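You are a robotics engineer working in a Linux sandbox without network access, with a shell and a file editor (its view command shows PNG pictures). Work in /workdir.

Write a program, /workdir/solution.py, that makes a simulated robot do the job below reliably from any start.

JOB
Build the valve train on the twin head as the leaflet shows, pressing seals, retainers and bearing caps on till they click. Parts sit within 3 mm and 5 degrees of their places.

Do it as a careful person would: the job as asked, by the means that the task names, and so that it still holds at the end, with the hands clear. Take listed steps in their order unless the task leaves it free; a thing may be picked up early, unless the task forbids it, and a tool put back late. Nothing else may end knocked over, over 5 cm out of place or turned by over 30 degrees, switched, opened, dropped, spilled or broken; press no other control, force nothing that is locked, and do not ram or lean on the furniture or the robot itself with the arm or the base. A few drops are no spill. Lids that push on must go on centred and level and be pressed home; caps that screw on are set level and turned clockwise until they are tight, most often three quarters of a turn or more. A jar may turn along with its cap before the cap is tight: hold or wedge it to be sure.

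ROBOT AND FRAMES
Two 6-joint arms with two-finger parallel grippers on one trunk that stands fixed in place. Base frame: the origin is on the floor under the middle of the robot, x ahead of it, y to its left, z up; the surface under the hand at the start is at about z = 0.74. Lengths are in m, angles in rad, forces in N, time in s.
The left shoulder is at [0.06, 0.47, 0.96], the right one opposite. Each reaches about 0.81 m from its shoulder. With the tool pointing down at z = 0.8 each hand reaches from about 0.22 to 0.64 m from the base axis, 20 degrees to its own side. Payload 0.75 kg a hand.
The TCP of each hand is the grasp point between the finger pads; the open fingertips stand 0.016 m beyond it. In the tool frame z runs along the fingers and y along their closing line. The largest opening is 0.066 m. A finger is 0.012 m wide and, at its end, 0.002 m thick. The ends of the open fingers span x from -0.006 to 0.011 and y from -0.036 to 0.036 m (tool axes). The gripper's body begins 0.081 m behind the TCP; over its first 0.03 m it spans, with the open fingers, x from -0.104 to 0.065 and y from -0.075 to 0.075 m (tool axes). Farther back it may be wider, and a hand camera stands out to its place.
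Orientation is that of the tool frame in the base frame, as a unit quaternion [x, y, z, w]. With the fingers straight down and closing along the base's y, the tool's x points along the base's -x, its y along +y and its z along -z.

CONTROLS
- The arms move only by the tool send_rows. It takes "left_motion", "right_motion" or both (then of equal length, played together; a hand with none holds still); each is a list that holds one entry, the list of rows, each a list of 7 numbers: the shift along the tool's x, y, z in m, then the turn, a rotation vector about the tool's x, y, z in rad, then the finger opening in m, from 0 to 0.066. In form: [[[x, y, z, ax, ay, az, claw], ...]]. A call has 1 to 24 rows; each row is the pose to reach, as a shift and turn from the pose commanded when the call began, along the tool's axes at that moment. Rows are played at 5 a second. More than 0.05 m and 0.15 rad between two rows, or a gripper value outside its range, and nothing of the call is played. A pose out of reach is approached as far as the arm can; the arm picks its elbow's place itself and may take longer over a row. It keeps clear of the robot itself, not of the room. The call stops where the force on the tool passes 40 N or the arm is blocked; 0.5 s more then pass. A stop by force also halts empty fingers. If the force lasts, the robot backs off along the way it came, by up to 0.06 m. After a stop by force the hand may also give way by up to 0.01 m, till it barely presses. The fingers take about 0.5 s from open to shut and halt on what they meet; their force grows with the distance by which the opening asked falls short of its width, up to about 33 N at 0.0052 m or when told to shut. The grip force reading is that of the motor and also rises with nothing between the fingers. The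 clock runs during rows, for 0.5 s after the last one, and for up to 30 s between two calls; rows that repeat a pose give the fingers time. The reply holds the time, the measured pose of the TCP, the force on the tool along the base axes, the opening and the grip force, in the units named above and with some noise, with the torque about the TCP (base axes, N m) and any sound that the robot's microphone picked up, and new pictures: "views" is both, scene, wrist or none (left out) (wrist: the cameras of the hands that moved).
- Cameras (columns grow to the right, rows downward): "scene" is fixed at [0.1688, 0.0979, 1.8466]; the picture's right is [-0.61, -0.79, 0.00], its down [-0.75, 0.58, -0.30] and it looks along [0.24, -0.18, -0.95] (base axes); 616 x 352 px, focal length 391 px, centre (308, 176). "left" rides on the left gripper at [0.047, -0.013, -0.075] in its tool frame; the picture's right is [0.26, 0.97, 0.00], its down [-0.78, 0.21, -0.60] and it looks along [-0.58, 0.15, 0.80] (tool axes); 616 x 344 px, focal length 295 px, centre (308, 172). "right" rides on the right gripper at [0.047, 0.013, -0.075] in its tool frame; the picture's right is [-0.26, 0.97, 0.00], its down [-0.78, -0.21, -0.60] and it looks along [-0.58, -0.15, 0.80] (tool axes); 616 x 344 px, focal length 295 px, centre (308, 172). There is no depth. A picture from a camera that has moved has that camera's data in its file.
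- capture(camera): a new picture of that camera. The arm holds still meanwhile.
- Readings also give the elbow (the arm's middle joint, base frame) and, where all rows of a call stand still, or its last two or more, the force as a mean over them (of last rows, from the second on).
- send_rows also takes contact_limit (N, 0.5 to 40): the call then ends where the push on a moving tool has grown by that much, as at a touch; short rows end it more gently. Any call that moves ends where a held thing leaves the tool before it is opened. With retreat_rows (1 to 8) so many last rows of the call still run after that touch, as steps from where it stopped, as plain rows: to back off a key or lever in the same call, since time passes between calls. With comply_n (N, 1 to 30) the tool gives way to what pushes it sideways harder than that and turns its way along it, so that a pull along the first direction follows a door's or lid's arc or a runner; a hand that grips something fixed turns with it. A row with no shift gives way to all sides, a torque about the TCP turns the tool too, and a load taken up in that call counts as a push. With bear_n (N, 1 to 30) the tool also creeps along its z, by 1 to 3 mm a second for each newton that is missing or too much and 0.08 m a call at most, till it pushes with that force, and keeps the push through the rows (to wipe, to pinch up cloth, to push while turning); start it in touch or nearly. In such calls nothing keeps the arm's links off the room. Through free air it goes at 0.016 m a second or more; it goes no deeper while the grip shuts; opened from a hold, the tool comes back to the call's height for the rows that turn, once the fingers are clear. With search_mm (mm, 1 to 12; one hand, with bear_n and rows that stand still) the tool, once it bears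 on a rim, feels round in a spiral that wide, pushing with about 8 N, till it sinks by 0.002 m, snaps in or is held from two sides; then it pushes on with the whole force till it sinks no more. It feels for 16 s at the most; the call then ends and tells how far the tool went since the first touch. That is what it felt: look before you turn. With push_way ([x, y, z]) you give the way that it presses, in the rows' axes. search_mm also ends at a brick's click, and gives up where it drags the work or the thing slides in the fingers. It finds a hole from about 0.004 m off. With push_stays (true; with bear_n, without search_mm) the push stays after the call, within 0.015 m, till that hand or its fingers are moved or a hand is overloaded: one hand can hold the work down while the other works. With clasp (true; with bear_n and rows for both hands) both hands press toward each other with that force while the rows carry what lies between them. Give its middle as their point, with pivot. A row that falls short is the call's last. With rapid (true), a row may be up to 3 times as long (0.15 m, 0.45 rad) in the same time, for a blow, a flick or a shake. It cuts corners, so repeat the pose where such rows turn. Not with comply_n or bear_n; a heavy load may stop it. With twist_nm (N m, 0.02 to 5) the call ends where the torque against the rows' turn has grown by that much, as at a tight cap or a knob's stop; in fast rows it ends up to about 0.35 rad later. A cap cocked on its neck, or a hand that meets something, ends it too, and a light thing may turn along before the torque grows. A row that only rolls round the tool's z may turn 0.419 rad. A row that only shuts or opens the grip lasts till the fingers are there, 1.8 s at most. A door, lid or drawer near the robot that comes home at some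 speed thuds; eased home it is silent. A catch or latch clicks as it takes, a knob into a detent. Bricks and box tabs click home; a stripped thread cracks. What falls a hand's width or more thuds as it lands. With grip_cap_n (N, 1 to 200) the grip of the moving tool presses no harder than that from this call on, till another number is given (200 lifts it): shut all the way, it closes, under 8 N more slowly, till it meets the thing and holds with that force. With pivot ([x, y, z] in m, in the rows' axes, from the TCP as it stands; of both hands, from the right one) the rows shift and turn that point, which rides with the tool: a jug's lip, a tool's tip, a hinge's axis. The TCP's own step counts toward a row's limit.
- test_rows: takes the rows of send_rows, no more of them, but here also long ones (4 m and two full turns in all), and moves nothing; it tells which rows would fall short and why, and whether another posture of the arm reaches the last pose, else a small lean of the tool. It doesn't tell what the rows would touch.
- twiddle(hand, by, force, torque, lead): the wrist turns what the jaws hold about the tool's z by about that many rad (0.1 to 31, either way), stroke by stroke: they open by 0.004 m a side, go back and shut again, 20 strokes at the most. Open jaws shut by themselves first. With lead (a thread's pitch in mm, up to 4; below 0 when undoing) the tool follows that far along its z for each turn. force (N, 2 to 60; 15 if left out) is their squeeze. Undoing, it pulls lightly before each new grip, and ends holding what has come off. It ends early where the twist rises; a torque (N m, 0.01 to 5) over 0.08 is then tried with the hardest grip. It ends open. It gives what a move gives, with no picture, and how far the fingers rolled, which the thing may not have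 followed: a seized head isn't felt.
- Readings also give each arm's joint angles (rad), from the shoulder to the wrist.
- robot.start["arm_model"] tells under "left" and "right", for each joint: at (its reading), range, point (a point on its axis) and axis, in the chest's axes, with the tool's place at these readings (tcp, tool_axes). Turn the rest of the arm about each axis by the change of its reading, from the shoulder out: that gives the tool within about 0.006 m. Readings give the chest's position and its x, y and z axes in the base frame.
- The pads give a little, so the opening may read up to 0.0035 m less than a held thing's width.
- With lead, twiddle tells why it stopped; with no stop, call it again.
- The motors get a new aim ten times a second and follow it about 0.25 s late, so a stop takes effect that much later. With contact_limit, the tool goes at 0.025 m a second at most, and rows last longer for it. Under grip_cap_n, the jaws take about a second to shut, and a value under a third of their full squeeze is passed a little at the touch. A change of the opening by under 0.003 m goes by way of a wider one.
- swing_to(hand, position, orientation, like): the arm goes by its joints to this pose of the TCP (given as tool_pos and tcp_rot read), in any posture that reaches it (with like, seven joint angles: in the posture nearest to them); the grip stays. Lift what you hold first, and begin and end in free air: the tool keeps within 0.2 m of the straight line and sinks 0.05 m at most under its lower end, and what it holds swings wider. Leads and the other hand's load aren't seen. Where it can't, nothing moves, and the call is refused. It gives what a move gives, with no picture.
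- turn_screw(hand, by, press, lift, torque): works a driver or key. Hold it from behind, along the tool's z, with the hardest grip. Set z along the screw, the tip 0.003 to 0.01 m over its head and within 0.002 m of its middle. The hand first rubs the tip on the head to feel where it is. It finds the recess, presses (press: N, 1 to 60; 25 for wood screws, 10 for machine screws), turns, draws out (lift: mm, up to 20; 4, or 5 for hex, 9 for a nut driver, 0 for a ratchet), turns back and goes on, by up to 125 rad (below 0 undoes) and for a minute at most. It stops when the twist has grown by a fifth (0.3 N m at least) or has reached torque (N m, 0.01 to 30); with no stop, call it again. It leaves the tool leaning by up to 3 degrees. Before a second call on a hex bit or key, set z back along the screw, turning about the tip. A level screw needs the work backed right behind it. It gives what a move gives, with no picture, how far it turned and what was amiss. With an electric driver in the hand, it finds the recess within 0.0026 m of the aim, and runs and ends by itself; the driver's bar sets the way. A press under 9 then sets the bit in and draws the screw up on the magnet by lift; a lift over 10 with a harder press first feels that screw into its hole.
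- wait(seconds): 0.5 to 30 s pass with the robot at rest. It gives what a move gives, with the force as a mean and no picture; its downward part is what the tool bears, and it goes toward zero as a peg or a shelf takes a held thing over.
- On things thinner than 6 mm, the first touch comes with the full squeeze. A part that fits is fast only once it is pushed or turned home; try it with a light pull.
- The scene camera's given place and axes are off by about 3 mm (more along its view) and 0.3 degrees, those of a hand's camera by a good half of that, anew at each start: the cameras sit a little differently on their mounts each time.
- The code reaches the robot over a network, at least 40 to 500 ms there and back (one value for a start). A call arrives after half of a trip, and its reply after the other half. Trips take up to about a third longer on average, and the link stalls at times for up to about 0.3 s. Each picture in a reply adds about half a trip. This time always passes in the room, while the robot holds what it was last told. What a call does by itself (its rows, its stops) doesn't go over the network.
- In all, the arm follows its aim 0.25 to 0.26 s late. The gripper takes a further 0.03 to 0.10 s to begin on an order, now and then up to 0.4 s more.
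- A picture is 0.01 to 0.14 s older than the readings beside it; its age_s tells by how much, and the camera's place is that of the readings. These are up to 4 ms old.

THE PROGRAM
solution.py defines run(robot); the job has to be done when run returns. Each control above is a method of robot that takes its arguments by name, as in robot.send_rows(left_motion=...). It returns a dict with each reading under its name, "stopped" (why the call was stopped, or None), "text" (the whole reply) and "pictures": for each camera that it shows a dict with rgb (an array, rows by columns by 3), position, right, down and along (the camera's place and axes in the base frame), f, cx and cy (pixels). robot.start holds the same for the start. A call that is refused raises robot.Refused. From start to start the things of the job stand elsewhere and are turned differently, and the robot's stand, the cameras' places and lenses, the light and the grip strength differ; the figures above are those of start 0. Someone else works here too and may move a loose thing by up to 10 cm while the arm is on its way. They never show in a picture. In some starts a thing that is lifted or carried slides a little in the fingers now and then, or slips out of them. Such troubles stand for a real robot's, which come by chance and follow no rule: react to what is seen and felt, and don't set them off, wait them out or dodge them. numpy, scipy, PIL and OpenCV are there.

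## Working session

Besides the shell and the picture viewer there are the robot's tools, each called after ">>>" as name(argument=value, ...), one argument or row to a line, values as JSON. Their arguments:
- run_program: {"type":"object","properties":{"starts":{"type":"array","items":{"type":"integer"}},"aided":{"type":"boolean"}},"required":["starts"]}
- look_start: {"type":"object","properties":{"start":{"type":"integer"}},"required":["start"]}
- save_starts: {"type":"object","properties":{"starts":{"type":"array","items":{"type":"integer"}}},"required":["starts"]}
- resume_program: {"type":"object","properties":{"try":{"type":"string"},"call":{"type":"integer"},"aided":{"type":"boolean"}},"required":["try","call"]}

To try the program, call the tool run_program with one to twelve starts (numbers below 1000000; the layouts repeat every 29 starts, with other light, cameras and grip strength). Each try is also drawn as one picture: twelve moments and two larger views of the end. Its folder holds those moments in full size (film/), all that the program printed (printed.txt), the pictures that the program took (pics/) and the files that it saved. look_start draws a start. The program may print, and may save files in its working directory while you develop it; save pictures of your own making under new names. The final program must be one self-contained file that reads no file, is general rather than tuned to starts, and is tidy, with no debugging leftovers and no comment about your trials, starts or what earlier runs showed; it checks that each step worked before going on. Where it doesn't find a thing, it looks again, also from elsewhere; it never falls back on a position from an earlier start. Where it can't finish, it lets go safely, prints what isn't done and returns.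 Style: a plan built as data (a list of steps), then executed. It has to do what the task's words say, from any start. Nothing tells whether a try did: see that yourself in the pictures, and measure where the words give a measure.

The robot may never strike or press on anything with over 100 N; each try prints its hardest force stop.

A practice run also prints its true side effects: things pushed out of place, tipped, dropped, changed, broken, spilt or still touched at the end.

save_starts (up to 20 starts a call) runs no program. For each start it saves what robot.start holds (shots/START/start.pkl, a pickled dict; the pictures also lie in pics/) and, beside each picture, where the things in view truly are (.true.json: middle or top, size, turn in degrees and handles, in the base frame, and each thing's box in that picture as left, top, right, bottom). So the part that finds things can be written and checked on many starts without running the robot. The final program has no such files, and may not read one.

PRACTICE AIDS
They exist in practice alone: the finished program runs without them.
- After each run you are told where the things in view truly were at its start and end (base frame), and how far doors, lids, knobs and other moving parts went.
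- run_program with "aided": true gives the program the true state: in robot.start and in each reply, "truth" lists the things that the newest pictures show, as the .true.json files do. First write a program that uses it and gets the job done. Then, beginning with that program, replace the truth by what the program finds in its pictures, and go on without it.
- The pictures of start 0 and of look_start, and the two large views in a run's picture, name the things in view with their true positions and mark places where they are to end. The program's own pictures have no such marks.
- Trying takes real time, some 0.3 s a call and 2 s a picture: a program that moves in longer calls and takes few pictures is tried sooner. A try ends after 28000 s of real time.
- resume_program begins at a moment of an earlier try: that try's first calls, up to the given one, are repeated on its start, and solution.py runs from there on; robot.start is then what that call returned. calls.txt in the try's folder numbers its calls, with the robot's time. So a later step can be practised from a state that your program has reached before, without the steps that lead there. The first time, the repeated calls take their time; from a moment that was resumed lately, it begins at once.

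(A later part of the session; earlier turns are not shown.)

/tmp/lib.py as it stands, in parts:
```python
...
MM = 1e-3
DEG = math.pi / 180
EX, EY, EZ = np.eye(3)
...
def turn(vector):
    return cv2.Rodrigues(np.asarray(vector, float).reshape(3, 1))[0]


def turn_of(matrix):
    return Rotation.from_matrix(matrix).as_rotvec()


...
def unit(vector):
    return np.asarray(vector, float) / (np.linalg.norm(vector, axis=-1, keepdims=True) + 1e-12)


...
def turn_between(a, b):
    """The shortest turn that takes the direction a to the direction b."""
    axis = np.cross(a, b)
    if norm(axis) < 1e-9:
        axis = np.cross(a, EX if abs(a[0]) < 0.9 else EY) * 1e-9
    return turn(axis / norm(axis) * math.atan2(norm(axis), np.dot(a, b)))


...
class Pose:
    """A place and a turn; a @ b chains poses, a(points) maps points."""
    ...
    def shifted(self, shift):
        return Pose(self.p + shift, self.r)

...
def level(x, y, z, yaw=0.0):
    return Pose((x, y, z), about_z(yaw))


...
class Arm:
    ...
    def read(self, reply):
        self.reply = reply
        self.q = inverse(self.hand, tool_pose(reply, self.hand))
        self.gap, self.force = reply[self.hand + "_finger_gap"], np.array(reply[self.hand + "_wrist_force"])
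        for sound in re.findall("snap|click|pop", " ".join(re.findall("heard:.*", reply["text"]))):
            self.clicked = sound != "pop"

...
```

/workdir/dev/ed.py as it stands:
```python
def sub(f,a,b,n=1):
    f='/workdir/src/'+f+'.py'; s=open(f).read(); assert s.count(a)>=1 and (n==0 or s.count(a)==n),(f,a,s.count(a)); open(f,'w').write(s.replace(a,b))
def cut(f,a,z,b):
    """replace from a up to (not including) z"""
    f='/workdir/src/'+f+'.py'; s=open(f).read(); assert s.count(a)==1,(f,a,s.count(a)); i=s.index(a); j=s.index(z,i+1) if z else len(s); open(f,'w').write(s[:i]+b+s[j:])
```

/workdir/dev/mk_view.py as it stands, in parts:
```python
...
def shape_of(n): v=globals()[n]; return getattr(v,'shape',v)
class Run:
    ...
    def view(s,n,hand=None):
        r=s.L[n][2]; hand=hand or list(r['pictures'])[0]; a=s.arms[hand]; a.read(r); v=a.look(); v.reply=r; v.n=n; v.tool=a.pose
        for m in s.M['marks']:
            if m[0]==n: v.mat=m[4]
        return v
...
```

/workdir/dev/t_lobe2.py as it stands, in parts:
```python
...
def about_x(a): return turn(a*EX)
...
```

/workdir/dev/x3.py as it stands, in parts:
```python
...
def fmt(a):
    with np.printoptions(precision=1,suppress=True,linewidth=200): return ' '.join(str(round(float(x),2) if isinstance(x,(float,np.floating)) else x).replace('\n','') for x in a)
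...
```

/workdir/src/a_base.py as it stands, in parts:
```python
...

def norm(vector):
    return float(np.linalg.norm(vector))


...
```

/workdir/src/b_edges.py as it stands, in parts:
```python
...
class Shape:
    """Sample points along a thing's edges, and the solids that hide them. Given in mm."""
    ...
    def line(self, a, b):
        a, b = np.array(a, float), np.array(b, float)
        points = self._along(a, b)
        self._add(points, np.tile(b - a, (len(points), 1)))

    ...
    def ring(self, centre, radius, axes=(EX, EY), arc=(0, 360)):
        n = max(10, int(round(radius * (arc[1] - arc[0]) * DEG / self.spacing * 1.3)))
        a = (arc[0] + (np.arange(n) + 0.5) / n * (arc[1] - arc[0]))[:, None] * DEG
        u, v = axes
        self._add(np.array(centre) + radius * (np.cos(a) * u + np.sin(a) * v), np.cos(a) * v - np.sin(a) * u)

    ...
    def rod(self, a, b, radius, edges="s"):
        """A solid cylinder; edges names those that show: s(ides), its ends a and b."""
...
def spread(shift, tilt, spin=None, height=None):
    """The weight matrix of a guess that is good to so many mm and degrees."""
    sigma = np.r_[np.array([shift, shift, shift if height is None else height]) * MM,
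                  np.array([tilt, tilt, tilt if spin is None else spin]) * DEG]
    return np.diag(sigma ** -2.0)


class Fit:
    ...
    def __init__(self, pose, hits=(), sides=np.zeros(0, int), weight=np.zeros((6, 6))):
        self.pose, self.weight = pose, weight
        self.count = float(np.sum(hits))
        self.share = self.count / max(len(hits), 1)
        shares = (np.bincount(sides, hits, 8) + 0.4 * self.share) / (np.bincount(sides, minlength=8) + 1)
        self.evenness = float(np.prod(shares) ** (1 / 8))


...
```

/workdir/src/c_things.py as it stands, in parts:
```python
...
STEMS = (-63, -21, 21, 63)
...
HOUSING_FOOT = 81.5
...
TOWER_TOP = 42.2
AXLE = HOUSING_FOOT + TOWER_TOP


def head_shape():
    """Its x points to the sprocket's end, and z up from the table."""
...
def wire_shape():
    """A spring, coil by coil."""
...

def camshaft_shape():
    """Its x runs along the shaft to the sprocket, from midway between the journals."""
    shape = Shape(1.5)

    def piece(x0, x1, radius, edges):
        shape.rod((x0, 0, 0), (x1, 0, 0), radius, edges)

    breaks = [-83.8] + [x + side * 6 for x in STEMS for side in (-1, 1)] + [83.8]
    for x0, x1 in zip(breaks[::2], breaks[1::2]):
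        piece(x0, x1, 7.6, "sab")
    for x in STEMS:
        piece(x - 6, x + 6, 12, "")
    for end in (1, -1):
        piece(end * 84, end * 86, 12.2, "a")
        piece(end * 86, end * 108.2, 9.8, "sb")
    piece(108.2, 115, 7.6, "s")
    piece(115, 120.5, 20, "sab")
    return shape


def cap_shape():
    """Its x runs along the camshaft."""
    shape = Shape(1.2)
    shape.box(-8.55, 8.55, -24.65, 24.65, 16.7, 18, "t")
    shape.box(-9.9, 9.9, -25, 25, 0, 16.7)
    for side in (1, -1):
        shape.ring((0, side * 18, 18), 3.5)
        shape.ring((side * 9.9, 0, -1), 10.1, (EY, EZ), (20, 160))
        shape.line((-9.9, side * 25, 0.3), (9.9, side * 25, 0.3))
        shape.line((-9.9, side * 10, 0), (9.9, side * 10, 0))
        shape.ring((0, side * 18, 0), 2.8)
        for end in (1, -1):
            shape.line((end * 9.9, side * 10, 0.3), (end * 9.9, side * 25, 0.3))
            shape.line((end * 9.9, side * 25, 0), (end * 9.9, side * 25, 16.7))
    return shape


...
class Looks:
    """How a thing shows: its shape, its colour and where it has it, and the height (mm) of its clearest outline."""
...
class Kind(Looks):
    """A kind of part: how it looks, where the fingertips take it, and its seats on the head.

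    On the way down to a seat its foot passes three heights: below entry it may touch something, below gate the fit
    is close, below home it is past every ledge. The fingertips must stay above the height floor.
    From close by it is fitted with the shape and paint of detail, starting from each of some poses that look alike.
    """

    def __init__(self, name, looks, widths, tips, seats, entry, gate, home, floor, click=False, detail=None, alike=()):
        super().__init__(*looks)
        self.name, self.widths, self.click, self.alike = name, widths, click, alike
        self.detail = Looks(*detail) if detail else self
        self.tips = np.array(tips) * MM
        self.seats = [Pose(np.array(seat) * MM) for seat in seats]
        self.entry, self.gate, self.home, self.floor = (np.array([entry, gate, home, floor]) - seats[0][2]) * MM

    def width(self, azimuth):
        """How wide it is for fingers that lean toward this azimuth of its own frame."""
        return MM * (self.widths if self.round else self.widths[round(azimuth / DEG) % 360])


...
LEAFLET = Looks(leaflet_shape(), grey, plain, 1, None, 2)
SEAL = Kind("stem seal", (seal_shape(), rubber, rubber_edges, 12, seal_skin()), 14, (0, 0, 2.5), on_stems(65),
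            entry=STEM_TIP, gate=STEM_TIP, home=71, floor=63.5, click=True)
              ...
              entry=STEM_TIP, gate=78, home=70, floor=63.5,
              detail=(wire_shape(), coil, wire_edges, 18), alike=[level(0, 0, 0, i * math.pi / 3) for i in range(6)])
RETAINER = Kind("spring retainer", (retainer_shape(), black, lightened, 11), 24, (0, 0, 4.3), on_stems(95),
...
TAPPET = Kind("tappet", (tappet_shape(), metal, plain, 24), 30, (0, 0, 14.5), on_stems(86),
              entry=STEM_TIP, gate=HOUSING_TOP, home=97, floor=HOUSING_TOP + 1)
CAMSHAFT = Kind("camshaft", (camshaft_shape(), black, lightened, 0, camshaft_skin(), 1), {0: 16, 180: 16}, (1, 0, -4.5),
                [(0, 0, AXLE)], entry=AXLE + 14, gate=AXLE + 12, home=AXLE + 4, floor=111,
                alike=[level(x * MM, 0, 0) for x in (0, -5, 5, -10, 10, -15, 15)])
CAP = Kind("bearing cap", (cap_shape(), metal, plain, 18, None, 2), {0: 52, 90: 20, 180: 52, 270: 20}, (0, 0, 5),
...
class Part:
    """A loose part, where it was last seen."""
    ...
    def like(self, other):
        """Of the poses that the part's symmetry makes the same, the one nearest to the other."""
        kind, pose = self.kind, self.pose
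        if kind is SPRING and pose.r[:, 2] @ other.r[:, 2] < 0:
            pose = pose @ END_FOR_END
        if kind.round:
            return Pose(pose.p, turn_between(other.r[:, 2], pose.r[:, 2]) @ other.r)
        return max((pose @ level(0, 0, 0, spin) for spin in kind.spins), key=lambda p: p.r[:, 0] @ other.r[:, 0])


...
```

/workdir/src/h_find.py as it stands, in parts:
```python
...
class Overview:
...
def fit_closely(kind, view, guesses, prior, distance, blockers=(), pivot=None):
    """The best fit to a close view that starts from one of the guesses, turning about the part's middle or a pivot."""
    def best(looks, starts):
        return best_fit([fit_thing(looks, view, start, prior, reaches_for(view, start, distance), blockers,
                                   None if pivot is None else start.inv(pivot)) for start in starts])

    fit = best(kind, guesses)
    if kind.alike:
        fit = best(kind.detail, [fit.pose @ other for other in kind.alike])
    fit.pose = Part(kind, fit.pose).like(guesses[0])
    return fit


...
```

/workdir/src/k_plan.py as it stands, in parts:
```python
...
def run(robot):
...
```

View /workdir/v/a.png

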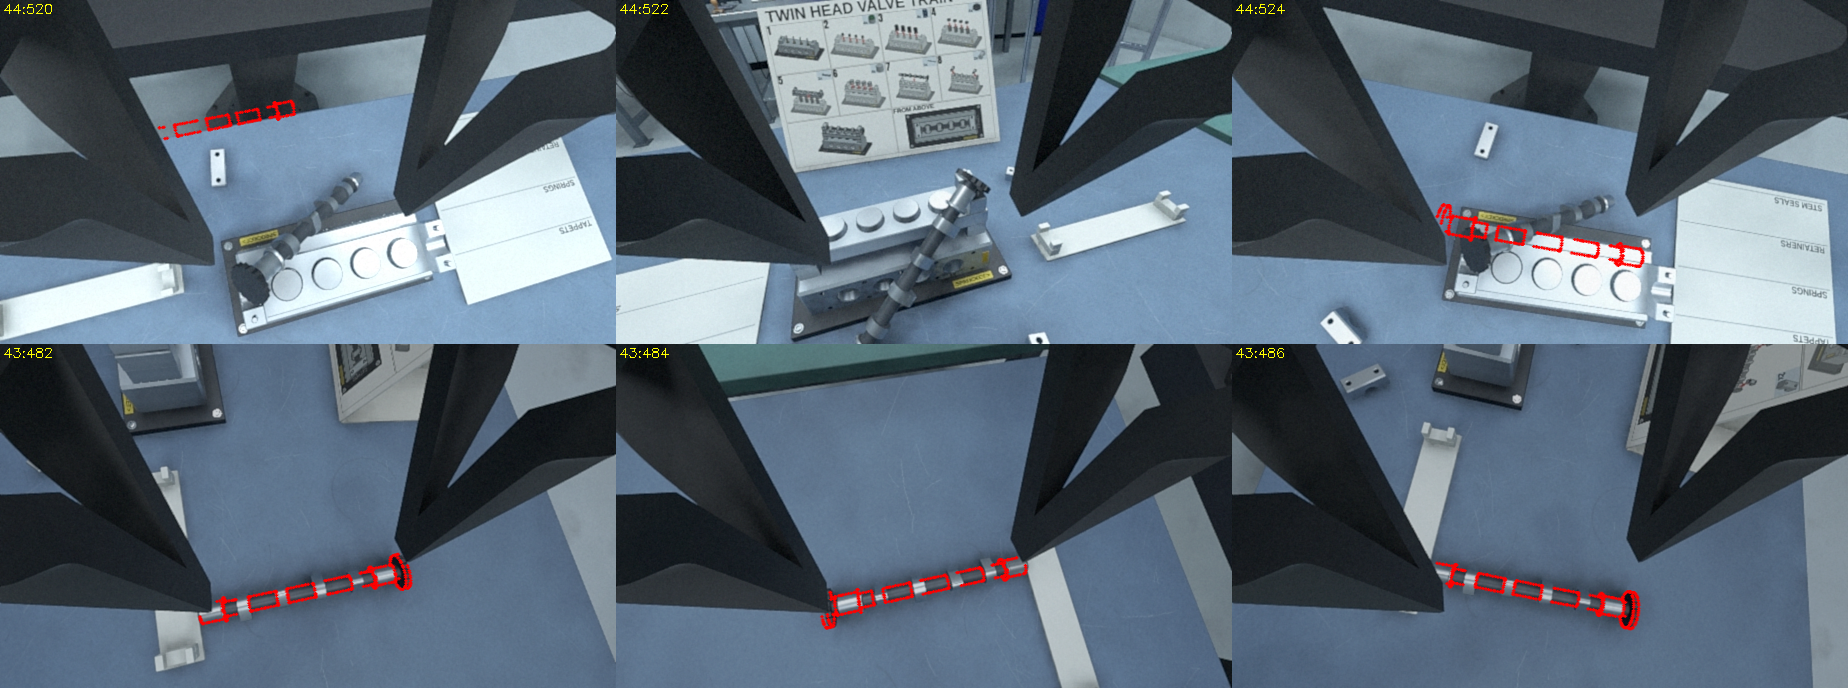

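```bash
cd /workdir && export OMP_NUM_THREADS=1 && cp -r src old/src6 && cat > /tmp/e1.py <<'E'
exec(open('/workdir/dev/ed.py').read())
sub('a_base','''def norm(vector):''','''def about_x(angle):
    return turn(angle * EX)


def norm(vector):''')
sub('c_things','''AXLE = HOUSING_FOOT + TOWER_TOP
''','''AXLE = HOUSING_FOOT + TOWER_TOP
# Where the noses of the camshaft's lobes point in the leaflet, in degrees about its axis from straight up.
NOSES = (100, -10, -100, 10)
''')
cut('c_things','def camshaft_shape():','def cap_shape','''def add_lobe(shape, x, angle):
    """A cam lobe: a base circle and a nose, with flat flanks between them."""
    base, tip, reach = 11.75, 4.75, 12
    _, side, nose = about_x(angle).T
    flank = math.acos((base - tip) / reach)
    for share in (0, 0.4, 0.7, 1):
        middle = x * EX + share * reach * nose
        shape.rod(middle - 6.1 * EX, middle + 6.1 * EX, base + share * (tip - base), "s" if share in (0, 1) else "")
    for face in ((x - 6.1) * EX, (x + 6.1) * EX):
        shape.ring(face, base, (nose, side), (flank / DEG, 360 - flank / DEG))
        shape.ring(face + reach * nose, tip, (nose, side), (-flank / DEG, flank / DEG))
        for outward in (math.cos(flank) * nose + way * math.sin(flank) * side for way in (1, -1)):
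            shape.line(face + base * outward, face + reach * nose + tip * outward)


def camshaft_shape(lobed=False):
    """Its x runs along the shaft to the sprocket, from midway between the journals."""
    shape = Shape(1.5)

    def piece(x0, x1, radius, edges):
        shape.rod((x0, 0, 0), (x1, 0, 0), radius, edges)

    breaks = [-83.8] + [x + side * 6.1 for x in STEMS for side in (-1, 1)] + [83.8]
    for x0, x1 in zip(breaks[::2], breaks[1::2]):
        piece(x0, x1, 7.75, "sab")
    for x, nose in zip(STEMS, NOSES):
        if lobed:
            add_lobe(shape, x, nose * DEG)
        else:
            piece(x - 6.1, x + 6.1, 12, "")
    for end in (1, -1):
        piece(end * 84, end * 86, 12.2, "a")
        piece(end * 86, end * 108.2, 9.8, "sb")
    piece(108.2, 115, 7.75, "s")
    piece(115, 120.5, 20, "sab")
    return shape


''')
sub('c_things','''    From close by it is fitted with the shape and paint of detail, starting from each of some poses that look alike.
''','''    From close by its fit is refined with each of the closer looks in turn, starting from poses that look alike.
''')
sub('c_things','click=False, detail=None, alike=()):','click=False, closer=()):')
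sub('c_things','''        self.name, self.widths, self.click, self.alike = name, widths, click, alike
        self.detail = Looks(*detail) if detail else self
''','''        self.name, self.widths, self.click, self.closer = name, widths, click, closer
''')
sub('c_things','''              detail=(wire_shape(), coil, wire_edges, 18), alike=[level(0, 0, 0, i * math.pi / 3) for i in range(6)])''',
'''              closer=[(WIRE, [level(0, 0, 0, angle * DEG) for angle in range(0, 360, 60)])])''')
sub('c_things','''                alike=[level(x * MM, 0, 0) for x in (0, -5, 5, -10, 10, -15, 15)])''',
'''                closer=[(SHAFT, [level(x * MM, 0, 0) for x in (0, -5, 5, -10, 10, -15, 15)]),
                        (LOBES, [Pose(r=about_x(angle * DEG)) for angle in range(0, 360, 12)]),
                        (LOBES, [Pose(r=about_x(angle * DEG)) for angle in (0, -4, 4)])])''')
sub('c_things','''SEAL = Kind(''','''WIRE = Looks(wire_shape(), coil, wire_edges, 18)
SHAFT, LOBES = (Looks(camshaft_shape(lobed), black, lightened, 0) for lobed in (False, True))
SEAL = Kind(''')
sub('c_things','''        if kind.round:
            return Pose(pose.p, turn_between(other.r[:, 2], pose.r[:, 2]) @ other.r)
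''','''        if kind.round or (kind is CAMSHAFT and pose.r[:, 0] @ other.r[:, 0] > 0):
            axis = EZ if kind.round else EX
            return Pose(pose.p, turn_between(other.r @ axis, pose.r @ axis) @ other.r)
''')
sub('h_find','''    """The best fit to a close view that starts from one of the guesses, turning about the part's middle or a pivot."""''',
'''    """The best fit to a close view that starts from one of the guesses, turning about the part's middle or a pivot.

    Its pose is as like the first guess as may be; its roll tells how far a camshaft's lobes are turned from there.
    """''')
sub('h_find','''    if kind.alike:
        fit = best(kind.detail, [fit.pose @ other for other in kind.alike])
    fit.pose = Part(kind, fit.pose).like(guesses[0])
    return fit
''','''    for looks, alike in kind.closer:
        fit = best(looks, [fit.pose @ other for other in alike])
    pose = Part(kind, fit.pose).like(guesses[0])
    fit.pose, fit.roll = pose, turn_of(pose.r.T @ fit.pose.r)[0] * (kind is CAMSHAFT)
    return fit
''')
sub('b_edges','''        self.pose, self.weight = pose, weight
''','''        self.pose, self.weight, self.roll = pose, weight, 0.0
''')
E
cat dev/ed.py; python /tmp/e1.py && cat > dev/t_roll.py <<'E'
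exec(open('/workdir/dev/t_ph.py').read().split("if __name__")[0])
import time
def one(run):
    R=Run(run); out=[]; lines=open(f'/workdir/runs/{run}/notes.txt').read()
    for m in R.M['marks']:
        if m[5][0][0]!='CAMSHAFT': continue
        n=m[0]; what=[w for w in ('mouth','hold','confirm') if re.search(r'\[%d \d+s\] %s'%(n,w),lines)]
        if not what: continue
        v=R.view(n,m[1]); p=Pose(*m[5][0][1:]); x=p.r[:,0]; y=unit(np.cross(EZ,x)); p=Pose(p.p,np.c_[x,y,np.cross(x,y)])
        T=[t for t in v.reply.get('truth',[]) if t['name']=='camshaft']; bl=[(shape_of(a),Pose(q,r)) for a,q,r in m[6]]
        t=time.process_time(); fit=fit_closely(CAMSHAFT,v,[p],spread(2,.7,2,.8) if what[0]!='confirm' else spread(1,2,1,2),3*MM,bl)
        out.append('%s%d:%.1f(%s) %.2f'%(what[0][0],n,fit.roll/DEG,T[0].get('tilt',0) if T else '?',fit.share))
    return run+' %.1fs '%(time.process_time()-t)+'  '.join(out) if out else ''
if __name__=='__main__':
    runs=[r.split('/')[-1] for r in sorted(glob.glob('/workdir/runs/020_start*')+glob.glob('/workdir/runs/018_start*'))]
    with Pool(2) as P:
        for l in P.imap(one,runs): print(l)
E
python dev/t_roll.py
```

```text
def sub(f,a,b,n=1):
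    f='/workdir/src/'+f+'.py'; s=open(f).read(); assert s.count(a)>=1 and (n==0 or s.count(a)==n),(f,a,s.count(a)); open(f,'w').write(s.replace(a,b))
def cut(f,a,z,b):
    """replace from a up to (not including) z"""
    f='/workdir/src/'+f+'.py'; s=open(f).read(); assert s.count(a)==1,(f,a,s.count(a)); i=s.index(a); j=s.index(z,i+1) if z else len(s); open(f,'w').write(s[:i]+b+s[j:])
018_start11 1.0s m626:1.0(11) 0.21  h632:-12.7(13) 0.66  h633:-12.4(13) 0.70  c644:-6.0(12) 0.58  c645:-5.7(12) 0.63
018_start30 1.5s m430:3.1(4) 0.71  h435:2.6(4) 0.71  h436:3.3(3) 0.70  c448:0.2(4) 0.68  c450:6.0(4) 0.60  c452:0.3(4) 0.65  c454:2.3(4) 0.67  c456:5.8(4) 0.59  c458:1.3(4) 0.65
018_start32 1.1s m544:3.3(4) 0.73  h550:4.8(5) 0.74  h551:5.1(6) 0.73  c562:2.0(6) 0.66  c563:9.5(6) 0.60
018_start33 1.2s m477:-10.8(11) 0.66  h484:-11.3(11) 0.67  h485:-10.9(11) 0.72  c495:-0.3(10) 0.58
018_start34 1.2s m477:3.7(4) 0.67  h482:4.1(4) 0.65  h483:4.5(5) 0.66  c495:2.4(5) 0.55
018_start35 0.9s m461:-12.3(11) 0.63  m482:36.2(37) 0.61  h491:33.3(37) 0.79  m505:-0.0(34) 0.23
018_start36 1.5s m463:3.0(4) 0.69  h468:6.3(7) 0.67  h469:8.4(7) 0.62  c479:5.2(7) 0.53  c481:8.2(7) 0.51  c483:5.0(7) 0.52
018_start37 1.2s m429:3.1(4) 0.72  h436:3.8(4) 0.70  h437:3.9(4) 0.69  c448:3.9(4) 0.61  c449:7.0(4) 0.60
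018_start39 1.3s m845:3.3(4) 0.68  h850:3.2(4) 0.65  h851:3.6(4) 0.69  c860:4.7(5) 0.56
018_start41 1.4s m593:3.3(4) 0.72  h598:5.4(6) 0.68  h599:6.1(6) 0.70  c609:3.0(7) 0.59
018_start43 0.9s m441:-11.1(11) 0.59  m450:121.3(11) 0.57  m471:-97.3(11) 0.39  h477:-107.1(26) 0.42  m485:-11.6(11) 0.69  m503:-15.7(16) 0.69  h508:-14.2(15) 0.69  h509:-14.2(15) 0.69  c522:-5.3(13) 0.57  c525:-8.1(13) 0.55

020_start18 1.1s m470:-12.0(11) 0.65  m471:-11.6(11) 0.68  h477:-10.5(10) 0.73  h478:-11.9(11) 0.72  c492:-3.2(11) 0.60
020_start19 1.2s m442:0.9(4) 0.68  m443:3.5(4) 0.73  h448:3.1(4) 0.64  h449:3.2(4) 0.71  c458:2.9(3) 0.61
020_start20 1.3s m555:1.0(4) 0.70  m556:3.2(4) 0.71  h561:3.4(5) 0.69  h562:3.8(4) 0.71  c574:9.5(4) 0.58  c576:3.9(4) 0.66
020_start22 1.3s m499:-11.6(11) 0.61  m500:-11.2(11) 0.71  h505:-10.2(11) 0.68  h506:-10.9(11) 0.70  c516:-1.4(11) 0.59  c518:-1.5(11) 0.60
020_start24 0.9s m470:-11.4(11) 0.68  m471:-11.0(11) 0.68  h481:-10.8(11) 0.71  h482:-12.0(11) 0.68  c492:-5.4(11) 0.63  c495:-4.7(11) 0.64  c497:-3.1(11) 0.61  c501:-2.2(11) 0.65  c504:-5.0(11) 0.65
020_start25 1.4s m505:-11.9(11) 0.60  m506:-11.6(11) 0.64  h518:-10.7(12) 0.64  h519:-11.7(12) 0.70  c530:-2.2(12) 0.55
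020_start26 1.8s m471:1.1(4) 0.63  m472:3.0(4) 0.68  h477:3.2(4) 0.64  h478:3.1(4) 0.70  c489:5.3(8) 0.55
020_start27 1.0s m508:0.9(4) 0.61  m509:3.2(4) 0.68  h514:3.3(3) 0.66  h515:3.2(3) 0.66  c526:3.5(3) 0.55
020_start33 1.7s m489:-11.6(11) 0.64  m490:-10.9(11) 0.66  h498:-9.8(11) 0.65  h499:-10.8(11) 0.72  c509:-0.7(11) 0.58
020_start35 0.9s m479:-11.9(11) 0.67  m480:-12.1(11) 0.64  h486:-10.2(10) 0.73  m494:-11.5(11) 0.62  m495:-10.4(11) 0.69  h500:-11.5(12) 0.71  h501:-11.7(11) 0.67  c514:-5.2(12) 0.56
020_start43 1.2s m466:-11.4(11) 0.66  m467:-11.2(11) 0.66  m492:-11.7(11) 0.64  m493:-11.9(11) 0.71  h501:-11.2(11) 0.66  h502:-11.7(11) 0.67  c511:-3.8(11) 0.56  c514:-6.7(11) 0.55
020_start44 0.7s m466:-12.4(11) 0.65  m467:-11.4(11) 0.66  h472:-11.9(12) 0.70  h473:-12.5(13) 0.73  c489:-8.8(14) 0.54  c491:-13.7(14) 0.57  c493:-14.6(14) 0.60  c499:-10.1(14) 0.58  c501:-14.3(14) 0.57  c503:-14.2(14) 0.62  m509:-13.5(14) 0.65  m510:-14.1(14) 0.69
```

```bash
cd /workdir && export OMP_NUM_THREADS=1 && cat > dev/t_conf.py <<'E'
exec(open('/workdir/dev/t_ph.py').read().split("if __name__")[0])
KINDS={'SPRING':'valve spring','TAPPET':'tappet','CAMSHAFT':'camshaft','HOUSING':'cam housing'}
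def one(run):
    R=Run(run); out=[]; lines=open(f'/workdir/runs/{run}/notes.txt').read(); M=R.M['marks']
    for i,m in enumerate(M):
        n=m[0]; name=m[5][0][0]
        if name not in KINDS or not re.search(r'\[%d \d+s\] confirm'%n,lines) or M[i-1][5][0][0]!='HEAD' or M[i-1][0]!=n: continue
        kind=globals()[name]; v=R.view(n,m[1]); h=Pose(*M[i-1][5][0][1:]); p=Pose(*m[5][0][1:])
        seat=min(kind.seats,key=lambda s:norm((h@s).p-p.p)); bl=[(shape_of(a),Pose(q,r)) for a,q,r in m[6]]
        guesses=[(h@seat).shifted(z*MM*EZ) for z in (0,6,12)]
        fit=fit_closely(kind,v,guesses,spread(1,2,1,2),3*MM,bl)
        ends=np.outer((-.45,.45),kind.size*(EX if kind.large else EZ))+kind.middle
        if kind is TAPPET: ends=ends[1:]
        off=fit.pose(ends)-guesses[0](ends); rays=unit(guesses[0](ends)-v.pose.p); perp=off-rays*(off*rays).sum(1,keepdims=True)
        T=[t for t in v.reply.get('truth',[]) if t['name'].endswith(KINDS[name])]; t=min(T,key=lambda t:norm(np.array(t['centre'])-p(kind.middle)),default=None)
        z=(t['centre'][2]-{'SPRING':.820,'TAPPET':.838,'CAMSHAFT':.863,'HOUSING':.846}[name])/MM if t else 0
        out.append((run[:3]+run[9:],n,name,z,t.get('tilt',0) if t else 0,np.degrees(np.arccos(-rays[:,2])).min(),fit.share,fit.count,np.linalg.norm(perp,axis=1).max()/MM,abs((off*rays).sum(1)).max()/MM))
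    return out
if __name__=='__main__':
    runs=[r.split('/')[-1] for r in sorted(glob.glob('/workdir/runs/020_start*')+glob.glob('/workdir/runs/018_start*'))]
    with Pool(2) as P: D=sum(P.map(one,runs),[])
    pickle.dump(D,open('/workdir/v/conf.pkl','wb'))
    for name in KINDS:
        E=[d for d in D if d[2]==name and d[3]<2.5]; a=np.array([d[5:] for d in E]); print(name,len(E)); print(np.percentile(a,(0,5,50,95,100),axis=0))
        for d in sorted(E,key=lambda d:-d[8])[:4]+[d for d in D if d[2]==name and d[3]>=2.5]: print('  ',fmt(d))
E
python dev/t_conf.py
```

```text
SPRING 96
[[13.52  0.44 27.38  0.17  0.1 ]
 [17.29  0.46 42.57  0.29  0.17]
 [23.3   0.53 73.65  0.74  1.09]
 [35.47  0.6  89.89  1.96  2.84]
 [36.91  0.64 98.15  3.07  5.41]]
   01837 192 SPRING 0.0 0 20.9 0.46 67.29 3.07 0.82
   02026 251 SPRING 0.0 0 23.45 0.51 76.12 3.05 2.64
   02035 192 SPRING 0.0 0 23.7 0.45 68.92 2.95 2.0
   01837 222 SPRING 0.0 0 19.27 0.44 64.03 2.18 0.8
TAPPET 100
[[14.1   0.66 12.66  0.06  0.04]
 [14.34  0.72 46.21  0.24  0.37]
 [26.22  0.87 73.88  0.58  1.55]
 [38.31  0.96 86.23  1.22  5.22]
 [45.9   0.97 88.76  1.43  8.58]]
   02024 467 TAPPET 0.0 0 36.43 0.88 87.98 1.43 1.46
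   02027 504 TAPPET 1.0 0 17.02 0.79 78.25 1.31 7.96
   02033 442 TAPPET 1.0 1 19.63 0.73 65.65 1.29 7.84
   02025 445 TAPPET 0.0 0 18.84 0.75 73.23 1.26 0.48
   01834 396 TAPPET 7.0 9 17.88 0.74 74.9 2.08 14.75
   01834 397 TAPPET 7.0 9 14.39 0.92 52.22 4.03 1.3
   02026 433 TAPPET 11.0 15 38.57 0.8 71.12 3.57 8.56
   02026 435 TAPPET 11.0 15 14.59 0.37 22.07 2.7 12.0
   02026 437 TAPPET 11.0 15 14.37 0.51 39.91 5.5 16.01
   02026 439 TAPPET 11.0 15 14.28 0.57 35.39 2.25 11.64
   02026 445 TAPPET 11.0 15 14.37 0.86 48.77 4.01 3.48
CAMSHAFT 45
[[  6.48   0.51 221.26   0.34   0.3 ]
 [ 10.81   0.53 227.7    0.55   0.51]
 [ 18.53   0.59 316.86   0.91   1.99]
 [ 52.62   0.66 403.36   1.73   3.89]
 [ 53.36   0.67 418.27   1.81   5.56]]
   02035 514 CAMSHAFT 0.0 12 18.07 0.56 221.26 1.81 2.73
   02044 503 CAMSHAFT 0.0 14 29.82 0.63 376.27 1.75 5.03
   02044 489 CAMSHAFT 0.0 14 45.96 0.54 292.98 1.73 3.93
   02024 497 CAMSHAFT 0.0 11 21.39 0.61 363.93 1.71 3.73
HOUSING 23
[[  9.81   0.7  263.42   0.38   0.27]
 [ 10.24   0.71 285.95   0.5    0.29]
 [ 12.26   0.76 409.36   0.88   1.4 ]
 [ 18.53   0.79 449.17   1.25   2.23]
 [ 46.66   0.82 455.55   1.29   2.35]]
   01833 394 HOUSING 0.0 0 12.26 0.76 434.98 1.29 1.58
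   01839 427 HOUSING 0.0 0 10.22 0.74 409.36 1.25 1.86
   02026 365 HOUSING 0.0 0 11.81 0.74 417.06 1.2 1.41
   01836 368 HOUSING 0.0 0 10.39 0.74 412.12 1.18 1.71
```

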